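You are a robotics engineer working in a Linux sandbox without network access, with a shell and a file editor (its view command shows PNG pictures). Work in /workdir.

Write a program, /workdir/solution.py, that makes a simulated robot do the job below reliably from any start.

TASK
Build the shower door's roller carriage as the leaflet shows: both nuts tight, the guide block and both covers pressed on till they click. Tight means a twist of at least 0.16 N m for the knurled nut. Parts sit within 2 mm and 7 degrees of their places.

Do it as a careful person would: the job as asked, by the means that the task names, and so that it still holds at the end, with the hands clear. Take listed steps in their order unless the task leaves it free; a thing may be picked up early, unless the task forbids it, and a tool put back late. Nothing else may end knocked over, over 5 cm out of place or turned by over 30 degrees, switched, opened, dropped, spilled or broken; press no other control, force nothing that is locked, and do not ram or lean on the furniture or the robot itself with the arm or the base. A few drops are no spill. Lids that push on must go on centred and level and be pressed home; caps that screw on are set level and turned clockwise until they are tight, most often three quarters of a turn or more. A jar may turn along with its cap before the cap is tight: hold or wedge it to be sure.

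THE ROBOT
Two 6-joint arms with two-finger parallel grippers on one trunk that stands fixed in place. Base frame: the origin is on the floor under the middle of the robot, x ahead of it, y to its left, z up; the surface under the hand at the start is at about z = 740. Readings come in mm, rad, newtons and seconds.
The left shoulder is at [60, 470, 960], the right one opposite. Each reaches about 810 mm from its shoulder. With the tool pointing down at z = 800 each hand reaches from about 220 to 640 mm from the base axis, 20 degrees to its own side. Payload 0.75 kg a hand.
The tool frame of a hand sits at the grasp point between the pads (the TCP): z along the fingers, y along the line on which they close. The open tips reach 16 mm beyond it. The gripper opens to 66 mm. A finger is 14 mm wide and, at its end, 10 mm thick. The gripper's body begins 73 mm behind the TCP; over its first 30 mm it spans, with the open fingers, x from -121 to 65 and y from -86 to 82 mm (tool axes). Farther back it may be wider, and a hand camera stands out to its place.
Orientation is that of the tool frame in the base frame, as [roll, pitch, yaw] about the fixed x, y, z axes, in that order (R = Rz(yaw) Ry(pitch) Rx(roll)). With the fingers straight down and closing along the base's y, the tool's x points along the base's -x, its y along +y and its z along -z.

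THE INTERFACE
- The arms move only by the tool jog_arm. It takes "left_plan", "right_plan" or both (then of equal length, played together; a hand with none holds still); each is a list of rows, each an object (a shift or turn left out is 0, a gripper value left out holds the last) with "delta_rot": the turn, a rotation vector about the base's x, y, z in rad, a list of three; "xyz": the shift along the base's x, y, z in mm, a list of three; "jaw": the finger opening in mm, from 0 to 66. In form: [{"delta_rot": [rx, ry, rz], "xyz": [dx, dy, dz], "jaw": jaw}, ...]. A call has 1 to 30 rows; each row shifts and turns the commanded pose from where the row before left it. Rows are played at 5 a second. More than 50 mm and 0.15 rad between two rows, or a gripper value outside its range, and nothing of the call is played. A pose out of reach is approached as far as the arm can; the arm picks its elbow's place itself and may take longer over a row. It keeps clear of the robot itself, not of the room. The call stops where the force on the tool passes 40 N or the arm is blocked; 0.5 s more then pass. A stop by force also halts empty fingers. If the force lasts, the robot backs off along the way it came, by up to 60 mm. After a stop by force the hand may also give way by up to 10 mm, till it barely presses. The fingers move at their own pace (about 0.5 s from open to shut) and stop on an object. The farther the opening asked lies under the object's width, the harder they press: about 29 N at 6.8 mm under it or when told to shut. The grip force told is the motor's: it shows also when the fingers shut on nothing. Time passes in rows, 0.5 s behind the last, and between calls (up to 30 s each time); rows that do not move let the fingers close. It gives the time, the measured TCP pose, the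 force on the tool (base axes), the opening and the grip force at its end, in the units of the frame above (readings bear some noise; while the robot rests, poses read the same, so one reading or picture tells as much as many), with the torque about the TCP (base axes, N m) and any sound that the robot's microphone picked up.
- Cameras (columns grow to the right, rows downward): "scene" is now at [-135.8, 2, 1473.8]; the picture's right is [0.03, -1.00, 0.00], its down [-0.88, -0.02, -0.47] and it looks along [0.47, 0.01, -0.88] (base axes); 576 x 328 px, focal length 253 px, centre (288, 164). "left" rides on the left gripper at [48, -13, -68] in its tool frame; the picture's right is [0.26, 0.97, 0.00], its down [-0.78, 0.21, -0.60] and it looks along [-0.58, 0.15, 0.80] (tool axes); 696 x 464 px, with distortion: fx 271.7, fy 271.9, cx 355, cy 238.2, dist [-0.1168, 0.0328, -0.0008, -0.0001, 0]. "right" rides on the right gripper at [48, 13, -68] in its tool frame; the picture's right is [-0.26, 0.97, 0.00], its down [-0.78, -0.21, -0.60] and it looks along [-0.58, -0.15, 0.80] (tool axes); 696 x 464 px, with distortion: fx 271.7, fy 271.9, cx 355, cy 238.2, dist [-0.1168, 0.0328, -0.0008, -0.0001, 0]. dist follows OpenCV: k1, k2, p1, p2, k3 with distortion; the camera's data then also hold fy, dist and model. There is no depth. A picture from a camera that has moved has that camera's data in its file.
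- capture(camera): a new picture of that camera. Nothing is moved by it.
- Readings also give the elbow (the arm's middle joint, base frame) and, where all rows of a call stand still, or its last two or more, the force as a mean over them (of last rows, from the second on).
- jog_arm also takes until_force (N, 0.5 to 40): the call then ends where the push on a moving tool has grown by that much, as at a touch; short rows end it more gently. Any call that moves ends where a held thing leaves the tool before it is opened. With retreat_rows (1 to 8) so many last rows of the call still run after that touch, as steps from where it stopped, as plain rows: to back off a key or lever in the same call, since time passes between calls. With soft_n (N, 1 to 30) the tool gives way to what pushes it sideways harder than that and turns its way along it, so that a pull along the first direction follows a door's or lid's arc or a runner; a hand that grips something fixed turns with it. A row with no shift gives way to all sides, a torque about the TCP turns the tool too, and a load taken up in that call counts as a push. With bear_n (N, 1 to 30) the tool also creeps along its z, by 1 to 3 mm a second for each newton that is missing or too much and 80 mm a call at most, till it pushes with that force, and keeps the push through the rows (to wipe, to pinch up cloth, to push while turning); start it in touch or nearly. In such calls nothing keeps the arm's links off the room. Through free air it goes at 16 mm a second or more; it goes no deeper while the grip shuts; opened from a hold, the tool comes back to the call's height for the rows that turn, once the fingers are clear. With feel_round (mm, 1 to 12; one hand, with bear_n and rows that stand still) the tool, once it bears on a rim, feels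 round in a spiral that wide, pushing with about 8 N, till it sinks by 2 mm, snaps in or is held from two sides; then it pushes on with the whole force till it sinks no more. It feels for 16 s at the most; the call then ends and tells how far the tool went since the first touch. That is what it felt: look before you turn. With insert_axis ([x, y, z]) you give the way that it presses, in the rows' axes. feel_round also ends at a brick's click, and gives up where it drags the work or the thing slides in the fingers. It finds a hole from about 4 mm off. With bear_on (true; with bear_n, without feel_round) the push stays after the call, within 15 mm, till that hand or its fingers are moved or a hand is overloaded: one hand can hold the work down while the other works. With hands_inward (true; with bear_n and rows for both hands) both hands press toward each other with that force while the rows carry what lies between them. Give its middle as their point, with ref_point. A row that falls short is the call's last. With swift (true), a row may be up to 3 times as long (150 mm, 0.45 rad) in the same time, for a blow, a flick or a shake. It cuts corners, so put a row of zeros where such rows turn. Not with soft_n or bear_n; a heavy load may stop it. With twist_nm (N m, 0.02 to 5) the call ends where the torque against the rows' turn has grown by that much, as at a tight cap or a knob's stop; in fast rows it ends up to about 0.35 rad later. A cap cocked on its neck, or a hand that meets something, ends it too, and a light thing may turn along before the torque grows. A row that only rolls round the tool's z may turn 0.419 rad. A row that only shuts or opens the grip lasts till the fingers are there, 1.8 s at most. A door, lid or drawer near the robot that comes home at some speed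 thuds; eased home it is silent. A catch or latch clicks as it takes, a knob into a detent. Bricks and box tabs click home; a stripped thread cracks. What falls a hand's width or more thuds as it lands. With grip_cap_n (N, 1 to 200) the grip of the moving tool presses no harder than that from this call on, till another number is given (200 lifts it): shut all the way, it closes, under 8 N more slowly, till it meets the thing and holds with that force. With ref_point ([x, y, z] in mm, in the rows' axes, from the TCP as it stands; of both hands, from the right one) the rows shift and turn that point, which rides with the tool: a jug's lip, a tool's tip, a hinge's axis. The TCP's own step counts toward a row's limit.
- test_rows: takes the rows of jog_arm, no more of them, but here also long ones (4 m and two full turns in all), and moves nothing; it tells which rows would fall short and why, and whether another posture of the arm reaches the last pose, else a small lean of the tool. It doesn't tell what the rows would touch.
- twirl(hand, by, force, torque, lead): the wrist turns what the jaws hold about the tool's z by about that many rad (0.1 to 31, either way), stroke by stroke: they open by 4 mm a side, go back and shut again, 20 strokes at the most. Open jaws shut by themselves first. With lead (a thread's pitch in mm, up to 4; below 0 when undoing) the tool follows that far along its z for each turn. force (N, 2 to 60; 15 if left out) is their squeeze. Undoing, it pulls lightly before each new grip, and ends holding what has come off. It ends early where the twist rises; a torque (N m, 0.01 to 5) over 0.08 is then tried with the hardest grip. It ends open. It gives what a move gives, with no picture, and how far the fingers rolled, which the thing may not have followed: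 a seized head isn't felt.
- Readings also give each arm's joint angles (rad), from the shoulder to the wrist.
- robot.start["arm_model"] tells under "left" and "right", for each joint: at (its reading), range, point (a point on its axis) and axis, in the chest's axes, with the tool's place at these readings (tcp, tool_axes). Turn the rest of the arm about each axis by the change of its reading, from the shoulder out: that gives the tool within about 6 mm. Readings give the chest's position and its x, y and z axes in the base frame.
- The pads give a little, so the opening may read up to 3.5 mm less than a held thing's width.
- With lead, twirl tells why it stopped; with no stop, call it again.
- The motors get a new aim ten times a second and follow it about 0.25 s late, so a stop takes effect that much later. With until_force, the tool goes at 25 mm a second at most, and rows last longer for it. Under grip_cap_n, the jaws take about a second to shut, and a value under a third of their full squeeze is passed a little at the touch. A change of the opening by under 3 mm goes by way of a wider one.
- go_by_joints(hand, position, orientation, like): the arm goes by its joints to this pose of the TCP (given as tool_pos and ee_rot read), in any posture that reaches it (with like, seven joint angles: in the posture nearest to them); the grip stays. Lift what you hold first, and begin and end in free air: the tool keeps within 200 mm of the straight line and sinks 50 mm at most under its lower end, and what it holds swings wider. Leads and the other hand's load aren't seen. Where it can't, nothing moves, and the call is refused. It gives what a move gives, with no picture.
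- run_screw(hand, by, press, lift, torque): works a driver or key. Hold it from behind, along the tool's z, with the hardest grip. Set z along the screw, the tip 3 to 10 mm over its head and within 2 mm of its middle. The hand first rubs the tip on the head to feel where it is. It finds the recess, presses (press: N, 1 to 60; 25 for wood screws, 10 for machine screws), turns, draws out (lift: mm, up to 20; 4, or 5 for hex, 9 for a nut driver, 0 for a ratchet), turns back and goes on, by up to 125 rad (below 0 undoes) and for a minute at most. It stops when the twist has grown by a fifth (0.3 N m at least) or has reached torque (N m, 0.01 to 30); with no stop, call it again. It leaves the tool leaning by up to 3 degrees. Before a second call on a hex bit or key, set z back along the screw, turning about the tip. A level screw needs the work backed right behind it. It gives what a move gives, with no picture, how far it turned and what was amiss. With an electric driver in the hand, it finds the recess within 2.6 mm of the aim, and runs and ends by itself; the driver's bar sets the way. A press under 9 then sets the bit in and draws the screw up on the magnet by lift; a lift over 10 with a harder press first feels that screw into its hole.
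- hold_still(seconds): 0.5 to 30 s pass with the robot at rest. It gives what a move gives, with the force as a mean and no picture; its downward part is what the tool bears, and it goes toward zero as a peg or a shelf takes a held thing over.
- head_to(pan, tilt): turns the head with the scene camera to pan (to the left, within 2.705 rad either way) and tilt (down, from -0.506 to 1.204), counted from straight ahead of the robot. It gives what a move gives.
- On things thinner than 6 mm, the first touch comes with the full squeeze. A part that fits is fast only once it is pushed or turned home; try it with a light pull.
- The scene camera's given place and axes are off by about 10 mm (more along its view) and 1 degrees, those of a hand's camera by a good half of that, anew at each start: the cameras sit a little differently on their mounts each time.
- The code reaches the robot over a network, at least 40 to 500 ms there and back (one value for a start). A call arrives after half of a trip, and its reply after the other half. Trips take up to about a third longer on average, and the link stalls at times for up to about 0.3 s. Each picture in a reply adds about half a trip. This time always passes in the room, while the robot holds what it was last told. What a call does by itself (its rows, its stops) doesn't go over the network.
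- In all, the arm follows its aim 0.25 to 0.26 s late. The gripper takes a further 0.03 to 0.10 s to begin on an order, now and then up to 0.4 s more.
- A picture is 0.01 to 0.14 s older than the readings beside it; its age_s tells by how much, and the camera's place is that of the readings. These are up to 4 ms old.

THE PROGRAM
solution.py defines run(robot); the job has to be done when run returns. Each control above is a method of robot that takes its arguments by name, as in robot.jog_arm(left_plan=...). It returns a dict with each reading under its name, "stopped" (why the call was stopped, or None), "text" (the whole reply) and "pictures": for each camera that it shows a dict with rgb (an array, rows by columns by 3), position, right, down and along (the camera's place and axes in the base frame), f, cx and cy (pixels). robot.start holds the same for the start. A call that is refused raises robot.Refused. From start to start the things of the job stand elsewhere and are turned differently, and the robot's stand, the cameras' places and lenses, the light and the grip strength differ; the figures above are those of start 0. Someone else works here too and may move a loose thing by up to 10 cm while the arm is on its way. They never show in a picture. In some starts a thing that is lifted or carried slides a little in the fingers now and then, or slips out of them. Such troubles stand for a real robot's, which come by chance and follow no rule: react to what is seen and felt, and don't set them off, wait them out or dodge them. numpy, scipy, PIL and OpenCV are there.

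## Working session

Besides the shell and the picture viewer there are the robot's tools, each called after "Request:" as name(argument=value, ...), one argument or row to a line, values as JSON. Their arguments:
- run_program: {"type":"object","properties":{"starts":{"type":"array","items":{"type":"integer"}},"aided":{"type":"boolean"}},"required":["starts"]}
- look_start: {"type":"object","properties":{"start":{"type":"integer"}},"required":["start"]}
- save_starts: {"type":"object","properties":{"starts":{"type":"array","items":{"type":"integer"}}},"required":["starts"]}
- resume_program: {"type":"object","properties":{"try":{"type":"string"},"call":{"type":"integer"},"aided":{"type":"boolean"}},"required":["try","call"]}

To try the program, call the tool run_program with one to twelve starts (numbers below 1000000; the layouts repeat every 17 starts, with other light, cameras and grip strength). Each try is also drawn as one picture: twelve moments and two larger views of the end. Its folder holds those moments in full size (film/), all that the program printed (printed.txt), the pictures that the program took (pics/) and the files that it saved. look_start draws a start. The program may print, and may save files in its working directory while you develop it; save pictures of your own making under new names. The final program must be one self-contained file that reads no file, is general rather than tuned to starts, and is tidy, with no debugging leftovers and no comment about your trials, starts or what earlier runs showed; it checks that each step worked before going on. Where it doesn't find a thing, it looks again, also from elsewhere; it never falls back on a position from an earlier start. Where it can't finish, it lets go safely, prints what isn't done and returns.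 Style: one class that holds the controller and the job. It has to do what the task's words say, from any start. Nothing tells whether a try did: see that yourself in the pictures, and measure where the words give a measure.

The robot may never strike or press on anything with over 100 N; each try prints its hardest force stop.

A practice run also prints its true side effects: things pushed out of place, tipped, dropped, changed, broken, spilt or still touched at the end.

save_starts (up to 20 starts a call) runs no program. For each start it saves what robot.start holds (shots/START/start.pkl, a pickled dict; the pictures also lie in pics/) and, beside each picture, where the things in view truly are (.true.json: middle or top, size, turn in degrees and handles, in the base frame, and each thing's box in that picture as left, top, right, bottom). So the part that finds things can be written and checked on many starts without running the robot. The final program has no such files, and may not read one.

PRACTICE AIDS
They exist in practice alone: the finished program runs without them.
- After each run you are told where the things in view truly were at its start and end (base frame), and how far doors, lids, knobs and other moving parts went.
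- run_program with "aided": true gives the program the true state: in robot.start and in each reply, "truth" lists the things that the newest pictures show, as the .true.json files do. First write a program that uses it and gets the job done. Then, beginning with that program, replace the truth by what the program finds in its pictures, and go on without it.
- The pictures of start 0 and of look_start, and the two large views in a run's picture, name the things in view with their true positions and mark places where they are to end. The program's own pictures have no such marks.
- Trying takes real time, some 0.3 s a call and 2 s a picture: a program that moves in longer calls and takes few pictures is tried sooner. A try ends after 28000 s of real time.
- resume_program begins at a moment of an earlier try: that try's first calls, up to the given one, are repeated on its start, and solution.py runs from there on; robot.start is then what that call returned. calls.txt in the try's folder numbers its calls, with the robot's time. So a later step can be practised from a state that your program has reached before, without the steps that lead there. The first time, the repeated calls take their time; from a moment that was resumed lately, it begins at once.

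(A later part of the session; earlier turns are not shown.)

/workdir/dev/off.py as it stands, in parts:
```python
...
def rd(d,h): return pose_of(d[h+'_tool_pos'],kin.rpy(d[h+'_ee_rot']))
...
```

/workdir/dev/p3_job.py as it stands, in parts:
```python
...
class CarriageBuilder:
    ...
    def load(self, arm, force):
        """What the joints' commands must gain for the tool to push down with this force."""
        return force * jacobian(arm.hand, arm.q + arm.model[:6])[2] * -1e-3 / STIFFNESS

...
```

```bash
cd /workdir; for s in 1 3 5 10; do echo == $s; grep -E "INSPECT|STOPP|plan |enter|shut|False|None|heard|short" runs/021_start$s/printed.txt | awk '/plan nut/{exit} {print}' | cut -c1-150 | head -52; done
```

```text
== 1
[53] plan block right [ 341.83 -253.92] yaw 0.58 lean 0.00 gap 50.9 -> [282.01 -60.  ] yaw 0.00 gap 14.5
[56] spot block False m0.00 s1.00 [-9.23  8.95] in tool [ 2.84 -0.73 63.76]
[58] plan block right [ 318.37 -207.08] yaw -1.37 lean 0.00 gap 26.0 -> [282.01 -60.  ] yaw 0.00 gap 14.5
[64] shut True [ 3.05 -0.   29.36] w 21.0 g 29.2
[72] plan block left [282.96 -57.99] yaw 0.67 lean 0.00 gap 19.6 -> (0.0, -16.9) yaw 0.94 gap 16.9
[79] shut True [ 3.93  0.   28.3 ] w 21.4 g 31.7
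[86] enter block True 2
[88] heard: snap
[92] INSPECT block True -> True true [0.89 0.41] foot 10 tilt 0 plate [346.0, 72.0] -92.0
[92] plan ring left [373.54 192.46] yaw -0.26 lean 0.00 gap 16.5 -> (-52.0, 0.0) yaw 0.52 gap 7.2
[98] shut True [ 3.62 -0.   18.83] w 18.5 g 28.0
[107] enter ring True 4
[115] INSPECT ring True -> True true [0.19 0.03] foot 10 tilt 0 plate [346.0, 73.0] -92.0
[115] plan ring right [ 455.78 -125.7 ] yaw 0.00 lean 0.00 gap 33.2 -> (52.0, 0.0) yaw -0.52 gap 7.2
[122] shut True [ 3.23 -0.   17.99] w 18.9 g 29.2
[129] enter ring True 2
[141] INSPECT ring True -> True true [ 0.81 -0.03] foot 10 tilt 0 plate [346.0, 73.0] -92.0
[141] plan bearing left [336.13 283.87] yaw 0.00 lean 0.00 gap 33.2 -> (-52.0, 0.0) yaw -0.26 gap 13.8
[148] shut True [ 2.86 -0.   18.83] w 28.0 g 31.6
[157] enter bearing True 4
[164] INSPECT bearing True -> True true [0.19 0.03] foot 20 tilt 0 plate [346.0, 73.0] -92.0
[164] plan bearing right [ 281.8  -168.49] yaw 0.00 lean 0.00 gap 17.7 -> (52.0, 0.0) yaw 1.57 gap 14.3
[171] shut True [ 2.45  0.   19.83] w 28.6 g 32.3
[180] enter bearing True 4
[187] INSPECT bearing True -> True true [ 1.81 -0.03] foot 20 tilt 0 plate [345.0, 72.0] -92.0
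[187] plan wheel left [429.22 304.35] yaw 0.00 lean 0.00 gap 62.8 -> (-52.0, 0.0) yaw -1.57 gap 14.8
[195] shut True [ 4.05 -0.   17.43] w 55.0 g 30.0
[203] enter wheel True 3
[209] INSPECT wheel True -> True true [0.19 0.03] foot 19 tilt 0 plate [345.0, 72.0] -92.0
[209] plan wheel right [452.44 -28.93] yaw -1.57 lean 0.00 gap 36.1 -> (52.0, 0.0) yaw 1.31 gap 14.8
[219] shut True [ 2.58 -0.   17.88] w 55.0 g 29.1
[229] enter wheel True 4
[238] INSPECT wheel True -> True true [1.81 0.97] foot 19 tilt 0 plate [345.0, 72.0] -92.0
== 3
[53] plan block right [506.72 -64.43] yaw 0.10 lean 0.12 gap 39.9 -> [ 474. -108.] yaw 0.00 gap 25.5
[60] shut True [ 5.9   0.   28.72] w 20.9 g 23.2
[68] plan block right [ 475.9  -106.16] yaw 0.00 lean 0.00 gap 37.8 -> (0.0, -16.9) yaw 1.99 gap 16.9
[74] shut True [ 3.67 -0.   28.42] w 20.9 g 23.4
[123] enter block True 44
[124] heard: snap
[128] INSPECT block True -> True true [-0.89  0.59] foot 10 tilt 0 plate [289.0, 36.0] 88.0
[128] plan ring right [ 331.73 -104.89] yaw 0.00 lean 0.00 gap 17.2 -> (-52.0, 0.0) yaw -0.79 gap 7.2
[134] shut True [ 2.54  0.   18.66] w 18.5 g 22.8
[141] enter ring True 2
[151] INSPECT ring True -> True true [-1.19 -0.03] foot 10 tilt 0 plate [289.0, 36.0] 88.0
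[151] plan ring right [ 250.67 -218.43] yaw 2.09 lean 0.12 gap 16.3 -> [390.  36.] yaw -0.26 gap 18.1
[160] shut True [ 4.53 -0.   20.25] w 18.7 g 24.0
[168] plan ring left [390.79  36.79] yaw 0.00 lean 0.00 gap 15.2 -> (52.0, 0.0) yaw 0.52 gap 7.2
[176] shut True [ 3.86 -0.   16.67] w 18.8 g 22.9
[182] enter ring True 1
[191] INSPECT ring True -> True true [-0.81  0.03] foot 10 tilt 0 plate [289.0, 36.0] 88.0
[191] plan bearing left [404.63 236.29] yaw 0.00 lean 0.00 gap 26.5 -> (52.0, 0.0) yaw 0.26 gap 16.5
[197] shut True [ 3.83 -0.   20.79] w 28.3 g 25.0
[205] enter bearing True 3
[212] INSPECT bearing True -> True true [-0.81  0.03] foot 20 tilt 0 plate [289.0, 36.0] 88.0
[212] plan bearing right [ 509.3  -216.34] yaw 0.00 lean 0.00 gap 25.2 -> (-52.0, 0.0) yaw -0.52 gap 16.3
[220] shut True [ 3.13  0.   20.97] w 28.5 g 24.4
[227] enter bearing True 2
[234] INSPECT bearing True -> True true [-2.19 -0.03] foot 20 tilt 0 plate [289.0, 36.0] 88.0
[234] plan wheel right [ 485.25 -304.02] yaw 0.00 lean 0.00 gap 54.4 -> (-52.0, 0.0) yaw -0.26 gap 14.8
[240] shut True [ 4.   -0.   18.07] w 55.1 g 24.2
[247] enter wheel True 2
[253] INSPECT wheel True -> True true [-0.28 -0.07] foot 19 tilt 0 plate [288.0, 34.0] 87.0
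[253] plan wheel left [490.46  33.25] yaw 0.00 lean 0.12 gap 67.5 -> [450.  84.] yaw 0.00 gap 30.4
[263] shut True [ 3.66  0.   18.94] w 55.2 g 23.8
[271] plan wheel left [451.8   82.68] yaw 0.00 lean 0.00 gap 54.8 -> (52.0, 0.0) yaw 0.26 gap 14.8
[276] spot wheel False m0.66 s0.92 [-0.08  0.25] in tool [ 1.98 -0.54 18.17]
[279] plan wheel left [451.95  82.52] yaw 0.00 lean 0.00 gap 54.8 -> (52.0, 0.0) yaw 0.26 gap 14.8
[284] spot wheel False m0.70 s0.93 [-0.22  0.08] in tool [ 1.05 -0.99 17.89]
[287] plan wheel left [452.11  82.63] yaw 0.00 lean 0.00 gap 54.8 -> (52.0, 0.0) yaw 0.26 gap 14.8
[292] spot wheel False m0.69 s0.94 [-0.21  0.05] in tool [ 3.15  1.17 19.43]
[295] plan wheel left [452.14  82.81] yaw 0.00 lean 0.00 gap 54.8 -> (52.0, 0.0) yaw 0.26 gap 14.8
[300] spot wheel False m0.67 s0.94 [-0.21  0.36] in tool [ 1.01  1.08 18.11]
[303] plan wheel left [452.26  82.61] yaw 0.00 lean 0.00 gap 54.8 -> (52.0, 0.0) yaw 0.26 gap 14.8
[308] spot wheel False m0.76 s0.94 [-0.16  0.05] in tool [ 2.67  0.04 19.92]
[311] plan wheel left [451.97  82.58] yaw 0.00 lean 0.00 gap 54.8 -> (52.0, 0.0) yaw 0.26 gap 14.8
[316] spot wheel False m0.69 s0.94 [0.08 0.26] in tool [ 3.69  0.45 19.59]
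[319] plan wheel left [451.94  82.63] yaw 0.00 lean 0.00 gap 54.8 -> (52.0, 0.0) yaw 0.26 gap 14.8
[324] spot wheel False m0.71 s0.94 [0.05 0.04] in tool [ 3.22 -0.55 19.58]
[327] plan wheel left [451.92  82.75] yaw 0.00 lean 0.00 gap 54.8 -> (52.0, 0.0) yaw 0.26 gap 14.8
[332] spot wheel False m0.64 s0.94 [-0.13  0.25] in tool [ 2.89  0.69 20.12]
[335] plan wheel left [451.99  82.7 ] yaw 0.00 lean 0.00 gap 54.8 -> (52.0, 0.0) yaw 0.26 gap 14.8
[340] spot wheel False m0.62 s0.94 [-0.11 -0.06] in tool [ 1.08 -0.09 17.67]
[343] plan wheel left [451.99  82.7 ] yaw 0.00 lean 0.00 gap 54.8 -> (52.0, 0.0) yaw 0.26 gap 14.8
[348] spot wheel False m0.68 s0.95 [-0.15 -0.07] in tool [ 2.13  1.23 19.36]
[351] plan wheel left [452.2   82.68] yaw 0.00 lean 0.00 gap 54.8 -> (52.0, 0.0) yaw 0.26 gap 14.8
== 5
[59] shut True [ 4.62 -0.   19.51] w 58.0 g 25.6
[72] plan block right [ 642.5  -135.26] yaw -0.37 lean 0.48 gap 34.5 -> [375.08  24.  ] yaw 0.00 gap 14.6
[82] shut True [ 9.78 -0.   29.05] w 21.1 g 22.2
[90] plan block left [376.11  24.95] yaw 0.39 lean 0.00 gap 16.4 -> (0.0, -16.9) yaw 0.85 gap 16.9
[98] shut True [ 3.88 -0.   29.9 ] w 21.1 g 23.3
[105] enter block True 2
[106] heard: snap
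[110] INSPECT block True -> True true [ 0.88 -0.12] foot 10 tilt 0 plate [435.0, 95.0] -87.0
[110] plan ring left [479.17 356.16] yaw 0.00 lean 0.00 gap 21.2 -> (-52.0, 0.0) yaw 0.26 gap 7.2
[117] shut True [ 3.36 -0.   19.63] w 18.6 g 22.3
[125] enter ring True 3
[135] INSPECT ring True -> True true [1.72 0.07] foot 10 tilt 0 plate [435.0, 95.0] -87.0
[135] plan ring left [577.13  99.38] yaw 0.00 lean 0.24 gap 20.4 -> [519.08 204.  ] yaw 0.00 gap 18.8
[141] shut True [ 3.03  0.   20.42] w 18.7 g 24.3
[149] plan ring left [520.41 204.81] yaw 0.00 lean 0.00 gap 26.9 -> (52.0, 0.0) yaw 1.05 gap 6.2
[155] shut True [ 2.73  0.   17.51] w 18.5 g 24.1
[164] enter ring True 4
[174] INSPECT ring True -> True true [ 0.28 -1.07] foot 10 tilt 0 plate [435.0, 96.0] -87.0
[174] plan bearing left [370.35 189.54] yaw 0.00 lean 0.00 gap 18.5 -> (-52.0, 0.0) yaw 1.31 gap 14.5
[180] shut True [ 6.02 -0.   21.01] w 29.0 g 25.7
[188] enter bearing True 3
[197] INSPECT bearing True -> True true [1.72 0.07] foot 20 tilt 0 plate [434.0, 96.0] -87.0
[197] plan bearing right [438.   -74.55] yaw 0.00 lean 0.00 gap 47.5 -> [375.08  12.  ] yaw -0.26 gap 14.5
[204] shut True [ 4.01  0.   18.69] w 28.3 g 24.5
[212] plan bearing left [374.76  11.86] yaw 0.52 lean 0.00 gap 16.9 -> (52.0, 0.0) yaw -1.05 gap 15.2
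[219] shut True [ 1.81  0.   18.08] w 28.5 g 26.0
[225] enter bearing True 1
[232] INSPECT bearing True -> True true [ 1.19 -0.03] foot 20 tilt 0 plate [432.0, 97.0] -88.0
[232] plan wheel left [605.92 189.7 ] yaw 0.00 lean 0.24 gap 61.1 -> [519.08 264.  ] yaw 0.00 gap 35.7
[238] shut True [ 5.48 -0.   19.85] w 55.2 g 24.9
[246] plan wheel left [521.16 262.91] yaw 0.00 lean 0.00 gap 36.8 -> (-52.0, 0.0) yaw 1.31 gap 12.9
[252] shut True [ 3.16  0.   17.91] w 55.2 g 24.0
[254] STOPPED stopped in row 9 (left hand): the held thing left the tool; the commanded pose is now the measured one
== 10
[53] plan block right [ 279.82 -128.9 ] yaw -0.50 lean 0.00 gap 30.2 -> (0.0, -16.9) yaw -1.28 gap 14.0
[60] shut True [ 3.22 -0.   27.92] w 21.0 g 28.8
[69] enter block True 4
[70] heard: snap
[74] INSPECT block True -> True true [0.88 0.12] foot 10 tilt 0 plate [256.0, 27.0] -93.0
[74] plan ring right [382.44 -74.62] yaw 0.00 lean 0.00 gap 14.1 -> (52.0, 0.0) yaw -0.52 gap 7.2
[80] shut True [ 2.07 -0.   16.32] w 18.5 g 28.8
[87] enter ring True 2
[96] INSPECT ring True -> True true [ 0.72 -1.07] foot 10 tilt 0 plate [256.0, 27.0] -93.0
[96] plan ring left [184.73 140.16] yaw -1.83 lean 0.60 gap 5.0 -> [270.15 168.  ] yaw -1.05 gap 22.8
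[104] shut True [ 4.83 -0.   18.73] w 18.5 g 28.5
[112] plan ring left [272.88 166.66] yaw 0.26 lean 0.00 gap 18.5 -> (-52.0, 0.0) yaw 0.52 gap 7.2
[117] spot ring False m0.34 s1.00 [-0.06 -0.3 ] in tool [ 0.74  0.29 18.07]
[120] plan ring left [273.67 169.3 ] yaw 0.26 lean 0.00 gap 19.6 -> (-52.0, 0.0) yaw 0.52 gap 7.2
[125] spot ring False m0.37 s1.00 [0.41 0.04] in tool [ 3.55 -0.85 18.87]
[128] plan ring left [273.51 169.11] yaw 0.26 lean 0.00 gap 19.4 -> (-52.0, 0.0) yaw 0.52 gap 7.2
[133] spot ring False m0.37 s1.00 [-0.28 -0.44] in tool [ 2.79 -0.35 17.97]
[136] plan ring left [273.59 169.17] yaw 0.26 lean 0.00 gap 19.5 -> (-52.0, 0.0) yaw 0.52 gap 7.2
[142] shut True [ 4.02  0.   18.27] w 18.6 g 31.6
[148] enter ring True 1
[156] INSPECT ring True -> True true [1.28 1.07] foot 10 tilt 0 plate [255.0, 27.0] -93.0
[156] plan bearing left [379.79 270.57] yaw 0.00 lean 0.00 gap 31.5 -> (52.0, 0.0) yaw 0.52 gap 15.5
[162] shut True [ 3.45  0.   19.57] w 28.5 g 32.7
[170] enter bearing True 3
[177] INSPECT bearing True -> True true [-0.28  0.93] foot 20 tilt 0 plate [255.0, 28.0] -93.0
[177] plan bearing right [ 406.65 -129.25] yaw 0.00 lean 0.00 gap 28.7 -> (-52.0, 0.0) yaw 2.36 gap 14.1
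[186] shut True [ 4.17 -0.   20.99] w 29.1 g 32.6
[195] enter bearing True 3
[202] INSPECT bearing True -> True true [1.28 0.07] foot 20 tilt 0 plate [255.0, 28.0] -93.0
[202] plan wheel left [381.91 128.62] yaw 0.00 lean 0.00 gap 35.9 -> (-52.0, 0.0) yaw -1.57 gap 12.6
[210] shut True [ 2.65  0.   17.12] w 54.3 g 28.5
[216] enter wheel True 1
[222] INSPECT wheel True -> True true [1.28 1.07] foot 19 tilt 0 plate [255.0, 28.0] -93.0
[222] plan wheel left [471.15 290.1 ] yaw 0.00 lean 0.00 gap 72.8 -> (52.0, 0.0) yaw 0.52 gap 11.8
[228] shut True [ 2.27  0.   18.14] w 54.9 g 30.1
[235] enter wheel True 2
[241] INSPECT wheel True -> True true [-0.28  0.93] foot 19 tilt 0 plate [254.0, 30.0] -93.0
```

```bash
cd /workdir/dev; export OMP_NUM_THREADS=1; cat > t14.py <<'E'
from off import *
def L(run): return pickle.load(open(f'/workdir/runs/{run}/log.pkl','rb'))
log=L('021_start5')
for d in log[250:259]:
    t=[t for t in d.get('truth',[]) if 'wheel' in t['name']]
    a=d['args'].get('left_plan')
    print(d['n'],d['call'],d.get('clock'),d.get('left_tool_pos'),d.get('left_width'),d.get('heard'),[(x['centre'],x.get('tilt')) for x in t])
    if a and d['n'] in (253,254): print(np.cumsum([r['xyz'] for r in a],0).round(0).tolist())
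print(log[253]['text'])
print(log[253]['truth'][:2])
log=L('021_start10')
for d in log[275:345]:
    P=[t for t in d.get('truth',[]) if 'plate' in t['name']]
    if P and d['call']=='jog_arm':
        R=rd(d,'left'); print(d['n'],P[0]['centre'],P[0]['yaw'],P[0].get('tilt'),P[0]['foot_top_z'],'w',d['left_width'],'F',d['left_contact_force'],d['left_moment'],R[:3,3],R[:2,2]*57.3)
E
python3 t14.py
```

```text
251 capture None None None None [([516.0, 262.0, 749.0], 0), ([540.0, -207.0, 749.0], 0)]
252 jog_arm 516.6 [517.9, 265.5, 759.3] 55.2 None [([515.0, 262.0, 749.0], 0), ([540.0, -207.0, 749.0], 0)]
253 jog_arm 518.6 [518.5, 265.9, 788.4] 55.2 None [([516.0, 263.0, 778.0], 0), ([540.0, -207.0, 749.0], 0)]
[[5.0, -2.0, 18.0], [5.0, -2.0, 30.0], [4.0, -2.0, 40.0], [7.0, -4.0, 53.0], [7.0, -4.0, 53.0], [7.0, -4.0, 53.0], [7.0, -4.0, 53.0]]
254 jog_arm 520.8 [501.6, 237.1, 833.1] 45.8 None [([537.0, 285.0, 768.0], 90), ([540.0, -207.0, 749.0], 0)]
[[1.0, -0.0, 1.0], [-0.0, -0.0, 22.0], [-1.0, -0.0, 43.0], [-12.0, -9.0, 40.0], [-15.0, -17.0, 40.0], [-20.0, -25.0, 41.0], [-25.0, -33.0, 42.0], [-30.0, -42.0, 42.0], [-34.0, -50.0, 43.0], [-39.0, -58.0, 43.0], [-46.0, -65.0, 43.0], [-47.0, -75.0, 48.0], [-52.0, -84.0, 49.0], [-61.0, -89.0, 29.0], [-61.0, -89.0, 29.0], [-61.0, -89.0, 29.0], [-61.0, -89.0, 29.0]]
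255 go_by_joints 521.7 [501.6, 238.1, 831.1] 45.8 None [([540.0, 285.0, 768.0], 90), ([540.0, -207.0, 749.0], 0)]
256 jog_arm 522.7 [502.4, 237.7, 831.8] 45.8 None [([540.0, 285.0, 768.0], 90), ([540.0, -207.0, 749.0], 0)]
257 jog_arm 524.1 [502.5, 237.6, 832.0] 66.2 None [([540.0, 285.0, 768.0], 90), ([540.0, -207.0, 749.0], 0)]
258 jog_arm 526.3 [503.5, 236.9, 872.1] 66.2 None [([540.0, 285.0, 768.0], 90), ([540.0, -207.0, 749.0], 0)]
259 jog_arm 528.5 [472.9, 242.1, 905.7] 66.2 None [([540.0, 285.0, 768.0], 90), ([540.0, -207.0, 749.0], 0)]
clock: 520.8
left_tool_pos: [501.6, 237.1, 833.1]
left_ee_rot: [-3.098, -0.056, 3.108]
left_contact_force: [6.6, -3.1, 1.1]
left_moment: [0.12, 0.32, 0.0]
left_width: 45.8
left_grip_force: 0.0
left_joint angles: [0.459, 0.67, 0.0, 1.332, 0.068, 1.173, 0.398]
left_elbow: [268.8, 366.8, 1159.8]
right_tool_pos: [333.1, -419.7, 1012.6]
right_ee_rot: [3.121, 0.003, -3.14]
right_contact_force: [1.7, 0.3, 1.6]
right_moment: [0.0, 0.12, 0.0]
right_width: 45.2
right_grip_force: 0.0
right_joint angles: [0.168, -0.258, 0.0, 2.005, 0.021, 1.388, 0.161]
right_elbow: [41.8, -473.2, 1262.3]
left joints allow a turn about the tool's z of: [3.316, -2.618]
chest position: [0.0, 0.1, 960.1]
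chest axes: [[1.0, 0.0, 0.0], [0.0, 1.0, 0.0], [0.0, 0.0, 1.0]]
head pan, tilt: [0.148, 0.984]
stopped in row 9 (left hand): the held thing left the tool; the commanded pose is now the measured one
[{'name': 'carriage plate', 'centre': [432.0, 97.0, 768.0], 'size': [170.0, 58.0, 56.0], 'yaw': -88.0, 'tilt': 0, 'foot_top_z': [740.0, 796.0]}, {'name': 'ball bearing', 'centre': [432.0, 149.0, 767.0], 'size': [29.0, 29.0, 14.0], 'yaw': 160.0, 'tilt': 0, 'foot_top_z': [760.0, 774.0]}]
276 [251.0, 36.0, 768.0] -95.0 0 [740.0, 796.0] w 26.9 F [-4.0, 6.2, 2.7] [-0.42, -0.14, 0.1] [253.2 -16.8 797.7] [0.92 3.26]
277 [251.0, 35.0, 768.0] -95.0 0 [740.0, 796.0] w 26.9 F [-2.9, -0.6, 10.9] [-0.07, 0.08, 0.08] [247.7 -12.6 796.3] [0.31 4.65]
278 [251.0, 35.0, 768.0] -95.0 0 [740.0, 796.0] w 26.9 F [-2.8, 10.6, -4.6] [-0.36, -0.13, 0.01] [247.6 -12.5 796.4] [0.31 4.65]
279 [251.0, 35.0, 768.0] -95.0 0 [740.0, 796.0] w 43.2 F [0.3, -1.4, -0.2] [0.2, 0.06, 0.0] [247.6 -12.4 796.3] [0.31 4.65]
280 [251.0, 35.0, 768.0] -95.0 0 [740.0, 796.0] w 43.2 F [1.6, -5.9, -0.8] [0.19, 0.03, -0.01] [247.7 -13.7 797.7] [0.28 4.51]
282 [251.0, 35.0, 768.0] -95.0 0 [740.0, 796.0] w 43.2 F [0.1, 2.8, -2.4] [-0.28, -0.02, 0.04] [252.   -9.4 798.4] [1.51 5.69]
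283 [251.0, 35.0, 768.0] -95.0 0 [740.0, 796.0] w 26.3 F [-1.5, 3.1, 0.2] [-0.3, 0.12, -0.03] [251.8  -9.2 798.6] [1.59 5.91]
284 [251.0, 35.0, 768.0] -95.0 0 [740.0, 796.0] w 26.3 F [-2.2, 8.3, 5.2] [-0.34, -0.03, 0.01] [251.9  -9.1 798.7] [1.7 5.9]
285 [249.0, 41.0, 768.0] -97.0 0 [740.0, 796.0] w 26.3 F [-2.0, 2.5, 2.0] [-0.45, -0.03, 0.08] [249.4 -12.  797. ] [1.4  5.35]
286 [250.0, 39.0, 768.0] -96.0 0 [740.0, 796.0] w 26.9 F [-5.7, 7.4, 9.8] [-0.43, 0.07, 0.1] [244.5  -8.2 795.2] [1.01 6.6 ]
287 [250.0, 39.0, 768.0] -96.0 0 [740.0, 796.0] w 26.9 F [-1.9, 4.2, -0.5] [-0.43, -0.07, -0.03] [244.3  -8.2 795.2] [0.94 6.57]
288 [250.0, 39.0, 768.0] -96.0 0 [740.0, 796.0] w 42.5 F [0.9, -3.4, -0.1] [0.16, 0.07, 0.06] [244.4  -8.1 795.2] [0.94 6.57]
289 [250.0, 39.0, 768.0] -96.0 0 [740.0, 796.0] w 42.5 F [1.6, -4.2, -0.1] [0.27, 0.13, 0.01] [244.5 -10.  796.7] [1.06 6.29]
291 [250.0, 39.0, 768.0] -96.0 0 [740.0, 796.0] w 42.5 F [2.3, -5.7, -1.4] [0.11, 0.1, 0.04] [250.8  -5.7 797.8] [2.75 7.56]
292 [250.0, 39.0, 768.0] -96.0 0 [740.0, 796.0] w 26.9 F [-3.5, 7.5, -0.1] [-0.37, -0.08, -0.07] [249.7  -5.6 798.4] [2.64 7.62]
293 [250.0, 39.0, 768.0] -96.0 0 [740.0, 796.0] w 26.9 F [3.7, -8.1, 10.6] [0.26, 0.21, 0.04] [249.9  -5.7 798.2] [2.64 7.57]
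294 [247.0, 46.0, 768.0] -98.0 0 [740.0, 796.0] w 27.0 F [-3.0, 3.6, 3.8] [-0.33, 0.09, 0.14] [246.8  -7.6 795.9] [2.43 7.34]
295 [247.0, 46.0, 768.0] -98.0 0 [740.0, 796.0] w 26.9 F [-2.6, 3.3, 3.3] [-0.39, -0.1, -0.02] [246.4  -7.7 795.8] [2.33 7.35]
296 [247.0, 46.0, 768.0] -98.0 0 [740.0, 796.0] w 27.0 F [-0.9, 1.0, 3.6] [-0.36, 0.04, 0.08] [246.2  -7.3 795.8] [2.35 7.43]
297 [247.0, 46.0, 768.0] -98.0 0 [740.0, 796.0] w 27.0 F [-0.6, 0.7, 3.0] [-0.39, 0.01, 0.06] [245.8  -7.4 795.7] [2.41 7.45]
298 [268.0, 45.0, 770.0] -111.0 1 [740.0, 799.0] w 26.7 F [0.1, 4.5, 9.9] [-0.55, 0.14, 0.1] [250.9  -1.2 794.8] [2.5  8.55]
299 [268.0, 45.0, 769.0] -111.0 1 [740.0, 799.0] w 26.7 F [3.5, -4.2, -0.6] [-0.3, 0.36, 0.02] [250.8  -1.1 794.7] [2.38 8.59]
300 [269.0, 45.0, 768.0] -111.0 0 [740.0, 796.0] w 42.8 F [0.9, -2.7, 1.1] [0.22, 0.04, 0.01] [251.3  -0.8 794.7] [2.37 8.59]
301 [269.0, 45.0, 768.0] -111.0 0 [740.0, 796.0] w 42.8 F [1.7, -3.5, -1.6] [-0.13, 0.01, -0.06] [251.   -3.  796.5] [2.4  8.16]
303 [269.0, 45.0, 768.0] -111.0 0 [740.0, 796.0] w 42.8 F [-2.0, 6.1, 1.3] [-0.32, -0.04, 0.0] [255.8   2.2 797.4] [3.8  9.65]
304 [269.0, 45.0, 768.0] -111.0 0 [740.0, 796.0] w 26.9 F [-2.3, 2.2, 2.0] [-0.21, 0.32, 0.04] [255.1   2.2 797.2] [3.76 9.6 ]
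305 [269.0, 45.0, 768.0] -111.0 0 [740.0, 796.0] w 26.9 F [3.8, -12.0, 12.0] [0.29, 0.29, 0.03] [255.3   2.2 797. ] [3.82 9.41]
306 [267.0, 49.0, 768.0] -113.0 0 [740.0, 796.0] w 27.5 F [-2.9, 8.2, 2.4] [-0.44, -0.12, 0.05] [251.7  -0.1 795. ] [3.45 9.27]
307 [287.0, 44.0, 770.0] -126.0 3 [740.0, 799.0] w 27.5 F [0.6, 3.9, 9.5] [-0.74, -0.07, 0.07] [257.5   3.8 796.7] [3.74 9.77]
308 [286.0, 44.0, 769.0] -126.0 3 [740.0, 799.0] w 27.5 F [-0.2, -1.6, -1.5] [-0.29, 0.21, 0.05] [257.3   3.9 796.6] [3.59 9.71]
309 [285.0, 45.0, 768.0] -126.0 0 [740.0, 796.0] w 43.4 F [1.8, -3.0, -1.8] [0.17, 0.09, 0.02] [257.8   3.9 796.9] [3.84 9.73]
310 [285.0, 45.0, 768.0] -126.0 0 [740.0, 796.0] w 43.4 F [0.2, -1.0, -1.5] [0.14, 0.0, -0.06] [257.3   3.3 797.2] [3.61 9.58]
312 [285.0, 45.0, 768.0] -126.0 0 [740.0, 796.0] w 43.4 F [1.3, -3.1, 2.1] [-0.25, -0.01, 0.01] [263.6   5.9 797.9] [ 5.49 10.32]
313 [285.0, 45.0, 768.0] -126.0 0 [740.0, 796.0] w 43.4 F [3.9, -9.4, -1.7] [0.23, 0.12, 0.08] [264.1   8.5 797.6] [ 5.64 10.93]
314 [288.0, 44.0, 768.0] -125.0 0 [740.0, 796.0] w 27.1 F [2.2, -8.9, 0.1] [0.29, 0.2, 0.0] [262.3   7.7 797.5] [ 5.45 10.82]
315 [288.0, 44.0, 768.0] -125.0 0 [740.0, 796.0] w 27.1 F [3.1, -9.9, 13.1] [0.33, 0.31, 0.03] [262.4   7.7 797.4] [ 5.42 10.54]
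316 [285.0, 50.0, 768.0] -129.0 0 [740.0, 796.0] w 26.9 F [-0.8, -2.5, 5.2] [-0.12, 0.1, 0.11] [258.8   5.  795.5] [ 5.13 10.4 ]
317 [306.0, 37.0, 771.0] -143.0 6 [740.0, 802.0] w 27.1 F [1.3, -2.5, 10.7] [-0.83, 0.14, 0.15] [263.6   7.1 797.7] [ 5.32 10.47]
318 [306.0, 37.0, 771.0] -144.0 6 [740.0, 801.0] w 27.2 F [-0.2, 7.3, 8.4] [-0.82, 0.2, 0.12] [264.    7.8 797.8] [ 5.32 10.67]
319 [307.0, 37.0, 770.0] -145.0 4 [740.0, 800.0] w 26.9 F [-2.3, 8.6, 8.8] [-0.68, 0.15, 0.1] [264.1   9.  796.9] [ 5.33 10.89]
320 [308.0, 36.0, 769.0] -146.0 3 [740.0, 799.0] w 26.9 F [-2.4, 11.2, 6.6] [-0.71, 0.16, 0.07] [264.6   9.5 797. ] [ 5.3  11.03]
321 [307.0, 36.0, 769.0] -146.0 2 [740.0, 798.0] w 27.4 F [2.0, 0.3, 10.1] [-0.37, 0.16, 0.06] [264.5  10.5 796.6] [ 5.2  11.19]
322 [307.0, 37.0, 768.0] -146.0 0 [740.0, 796.0] w 27.4 F [1.7, 1.1, 9.9] [-0.07, 0.21, 0.06] [264.2  11.6 795.9] [ 5.13 11.42]
323 [307.0, 37.0, 768.0] -146.0 0 [740.0, 796.0] w 27.0 F [-1.4, 8.3, 8.7] [-0.21, 0.1, 0.12] [264.5  11.9 795.8] [ 5.16 11.54]
324 [307.0, 37.0, 768.0] -146.0 0 [740.0, 796.0] w 27.0 F [1.2, -1.9, -0.3] [-0.1, 0.08, -0.02] [264.5  11.9 795.7] [ 5.11 11.51]
325 [307.0, 37.0, 768.0] -146.0 0 [740.0, 796.0] w 43.1 F [-1.4, 4.4, -1.4] [-0.08, -0.07, -0.04] [265.8  12.  796.5] [ 4.97 11.47]
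326 [307.0, 37.0, 768.0] -146.0 0 [740.0, 796.0] w 43.1 F [-1.0, 3.3, -0.9] [-0.27, -0.11, -0.06] [263.7   9.8 797.9] [ 5.21 11.17]
328 [307.0, 37.0, 768.0] -146.0 0 [740.0, 796.0] w 43.1 F [-3.6, 11.0, 1.6] [-0.31, 0.0, -0.01] [269.8  13.4 799.7] [ 6.89 12.23]
329 [308.0, 36.0, 768.0] -145.0 0 [740.0, 796.0] w 27.0 F [-4.8, 11.3, 1.5] [-0.27, 0.15, -0.01] [268.8  13.2 799.5] [ 6.8  12.35]
330 [308.0, 36.0, 768.0] -145.0 0 [740.0, 796.0] w 27.0 F [3.5, -7.9, 12.0] [0.31, 0.38, 0.07] [268.9  13.2 799.5] [ 6.8  12.35]
331 [305.0, 43.0, 768.0] -150.0 0 [740.0, 796.0] w 27.2 F [3.0, -11.8, 7.0] [0.12, 0.22, 0.16] [266.5  10.4 796.2] [ 6.64 11.89]
332 [305.0, 43.0, 768.0] -150.0 0 [740.0, 796.0] w 27.0 F [2.8, -11.5, 7.5] [0.11, 0.23, 0.15] [265.8  10.2 796.1] [ 6.49 11.75]
333 [305.0, 43.0, 768.0] -150.0 0 [740.0, 796.0] w 26.9 F [-1.8, -2.0, 4.0] [-0.27, 0.06, 0.09] [265.   10.2 795.9] [ 6.45 11.76]
334 [305.0, 43.0, 768.0] -150.0 0 [740.0, 796.0] w 26.8 F [0.1, -5.8, 5.0] [-0.03, 0.16, 0.11] [264.5   9.8 795.5] [ 6.3  11.78]
335 [305.0, 43.0, 768.0] -150.0 0 [740.0, 796.0] w 26.7 F [-1.6, -4.8, 3.4] [-0.17, 0.18, 0.1] [263.7  10.2 795.3] [ 6.34 11.84]
336 [305.0, 43.0, 768.0] -150.0 0 [740.0, 796.0] w 26.7 F [-3.6, 1.9, 5.0] [-0.35, 0.14, 0.04] [262.8   9.9 795. ] [ 6.17 11.89]
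337 [305.0, 43.0, 768.0] -150.0 0 [740.0, 796.0] w 26.2 F [-4.5, 5.6, 1.9] [-0.34, 0.03, 0.05] [262.2  10.1 794.9] [ 6.04 11.95]
338 [312.0, 33.0, 774.0] -153.0 14 [739.0, 808.0] w 26.1 F [-0.6, -7.0, 12.4] [-0.37, 0.52, 0.34] [263.9   9.4 800.4] [ 6.19 11.81]
339 [313.0, 32.0, 774.0] -155.0 14 [739.0, 808.0] w 26.2 F [-4.4, 6.1, 8.9] [-0.67, 0.28, 0.21] [264.6   9.3 800.6] [ 6.3  11.67]
340 [314.0, 31.0, 774.0] -156.0 14 [739.0, 808.0] w 26.2 F [-1.2, -1.2, 10.8] [-0.44, 0.45, 0.27] [265.7   9.8 800.7] [ 6.38 11.61]
341 [316.0, 29.0, 773.0] -158.0 13 [740.0, 807.0] w 26.5 F [-1.8, 3.9, 10.6] [-0.79, 0.37, 0.22] [266.6  10.3 800.5] [ 6.32 11.71]
342 [316.0, 28.0, 773.0] -159.0 11 [740.0, 806.0] w 26.6 F [1.0, -2.6, 10.4] [-0.55, 0.34, 0.17] [267.1  11.8 800. ] [ 6.32 12.  ]
343 [317.0, 28.0, 772.0] -159.0 10 [740.0, 805.0] w 26.6 F [-1.8, 6.3, 9.9] [-0.64, 0.34, 0.16] [267.7  12.5 800. ] [ 6.32 12.18]
344 [317.0, 28.0, 772.0] -160.0 9 [740.0, 804.0] w 26.7 F [1.6, -2.7, 12.3] [-0.33, 0.36, 0.16] [268.1  13.5 799.9] [ 6.31 12.32]
345 [317.0, 28.0, 772.0] -160.0 8 [740.0, 804.0] w 26.7 F [1.1, 1.7, -0.2] [-0.28, 0.08, -0.03] [268.   13.8 799.7] [ 6.17 12.31]
```

View /workdir/runs/021_start5/film.png

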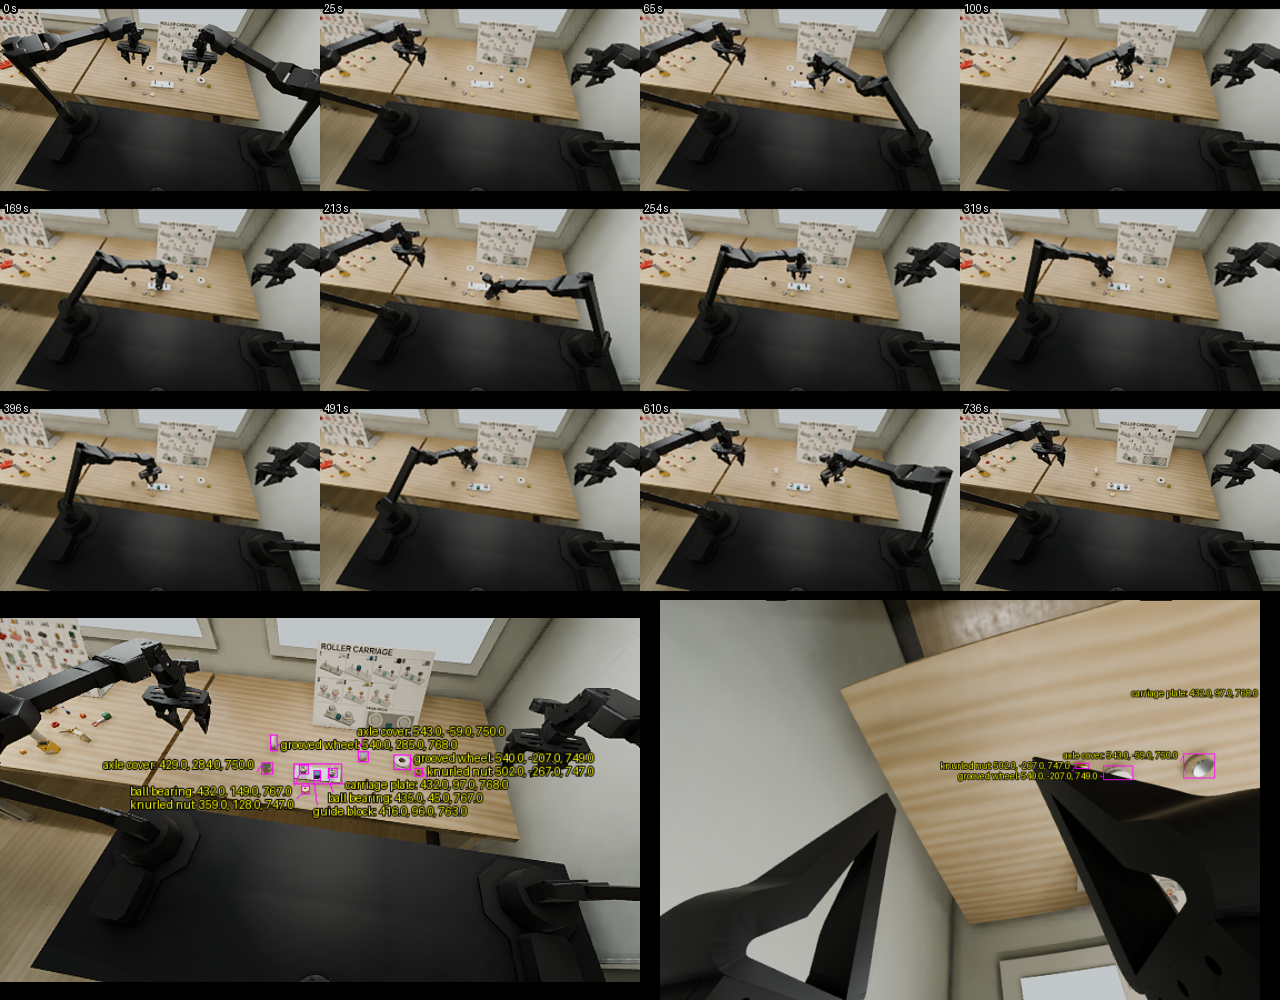

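```bash
cd /workdir; cat dev/e9.py dev/e10.py; grep -l twirl dev/*.py; grep -l twist_nm dev/*.py; sed -n '/^\[34[89]\]/,/^\[376\]/p' runs/021_start10/printed.txt | cut -c1-220
```

```text
def main(b):
    arm=b.arms[1]; kind,place='nut',AXLES[1]; b.place=place
    target,_=b.T; b.mouth=target[:3,3]
    def report(tag): b.say(tag,'q6 %.2f lag %.3f'%(arm.q[5],b.commanded(arm)[5]-arm.q[5]),b.foot(arm)-b.mouth,b.reply['right_contact_force'],b.reply['right_moment'][2],arm.opening,b.rel(kind,place))
    def cmd(foot,q6,force):
        nut=pose_of(foot); yaw=heading(b.tool(arm)[:,0])-(q6-arm.q[5])
        tool=b.carrying(arm,nut,yaw+np.pi)
        q=b.joints(arm,tool); q[5]=q6
        lead=np.clip(b.load(arm,1.)*STIFFNESS/.1,-1,1)*FRICTION*(force>0)
        return q+arm.sag+lead+b.load(arm,force)
    f=b.mouth+(-2.2,-5.5,36.)
    for stroke in range(7):
        if stroke:
            b.play(arm,[arm.q+arm.sag])
            b.set_jaw(arm,40)
            u=b.commanded(arm)
            b.play(arm,[np.r_[u[:5],a] for a in np.linspace(u[5],-2.4,40)])
            tool=b.carrying(arm,pose_of(f),heading(b.tool(arm)[:,0])+np.pi)
            b.settle(arm,tool,1.5,1.,3)
            b.set_jaw(arm,17); report('shut')
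            b.play(arm,[cmd(f,arm.q[5],F) for F in (0,1,2)]); report('press')
            checkpoint(b,'stroke')
        while arm.q[5]<2.3:
            step=1.2 if stroke==0 else .15
            u6=b.commanded(arm)[5]; n=int(step/.1)+1
            b.play(arm,[cmd(f,u6+a,2) for a in np.linspace(0,step,n+1)[1:]]); 
            lag=b.commanded(arm)[5]-arm.q[5]
            if lag>.025 or b.robot.n%8==0: report('turn')
            if lag>.11: checkpoint(b,'tight'); overlay(b.look(arm),[],'tight'); return
            if abs(b.robot.truth[0]['yaw']-159)>20: return
def main(b):
    arm=b.arms[1]; place=AXLES[1]; b.place=place
    b.play(arm,[arm.q+arm.sag]); b.let_go(arm,'nut',70); b.fitted.append(SimpleNamespace(kind='nut',place=place)); b.fit_plate(b.look(arm),b.plate.pose,False)
    kind,top='cover',48; P=PARTS[kind]; seat=b.on_plate(place,P.seat)
    p=min([p for p in b.loose if p.kind==kind and p.evidence>.5],key=lambda p:p.pose[1,3])
    plan=b.plan_relay(p,[arm]); b.say('relay',plan.grasp.arm.hand,plan.grasp.lean,plan.spot[:2,3],b.relay(p,plan))
    g=b.best_grasp(arm,kind,p.pose,0.,p); b.say('PICK',b.pick(p,g))
    yaw=b.best_grasp(arm,kind,seat,0.,place).yaw
    target=b.find_place(arm,place,yaw,AXLE_TOP+22)
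    at=lambda z:b.carrying(arm,nudged(target,z*UP),yaw)
    b.follow(arm,[at(AXLE_TOP+10),at(top+5)],pace=10); b.settle(arm,at(top+5),1.5,2,3)
    v=b.look(arm); b.measure_held(v); b.fit_plate(v,b.plate.pose,False)
    b.T=(target,yaw); checkpoint(b,'hover '+kind)
    if not b.enter(arm,target[:3,3]+top*UP,1.2): return
    for F in (2,4,6,8,10,13):
        b.press(arm,at(P.seat),F)
        if 'snap' in b.reply['text'] or 'click' in b.reply['text']: break
    b.press(arm,at(P.seat),F)
    b.play(arm,[arm.q+arm.sag])
    b.let_go(arm,kind,70); b.fitted.append(SimpleNamespace(kind=kind,place=place)); b.fit_plate(b.look(arm),b.plate.pose,False); b.say(b.rel(kind,place)); checkpoint(b,'after '+kind)
[348] plate [None, 'm0.55 s0.48'] [ 8.4   5.66  1.35  0.24 -0.07 -7.02]
[348] INSPECT nut True -> True true [ 0.86 -1.21] foot 35 tilt 0 plate [315.0, 32.0] -160.0
[348] checkpoint ==== nut t=727.8
[348] plan nut right [470.11 -76.84] yaw 0.00 lean 0.00 gap 13.5 -> [366.15  12.  ] yaw 0.00 gap 14.7
[352] spot nut True m0.88 s1.00 [ 0.42 -0.21] in tool [ 3.17 -1.13 50.91]
[355] spot nut True m0.69 s1.00 [-0.07  0.1 ] in tool [ 5.29  0.98 22.5 ]
[359] settle 4 [1.57 1.56 2.08] -> [0.76 1.39 1.59]
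[360] shut True [ 4.26 -0.   21.84] w 26.1 g 32.2
[363] held nut m0.71 [ 4.62  0.43 21.87] [0.36 0.43 0.03 0.04 0.29 0.01] w 26.1
[363] new parts [('cover', array([613.71, -84.85]), 0.13)]
[365] STOPPED stopped in row 9 (right hand): the force on the tool passed its limit at 40 N (the readings are from after the stop); the commanded pose is now the measured one
[369] checkpoint ==== nut t=777.9
[369] plan nut left [372.01  17.01] yaw 0.00 lean 0.00 gap 18.5 -> (-52.0, 0.0) yaw -0.26 gap 13.4
[372] spot nut False m0.10 s1.00 [0.59 3.7 ] in tool [-2.09 -2.01 46.72]
[372] checkpoint ==== nut t=786.4
[374] new parts [('nut', array([382.88, -18.65]), 0.34)]
[376] plan nut left [382.88 -18.65] yaw 0.00 lean 0.00 gap 15.2 -> (-52.0, 0.0) yaw -0.26 gap 13.4
```

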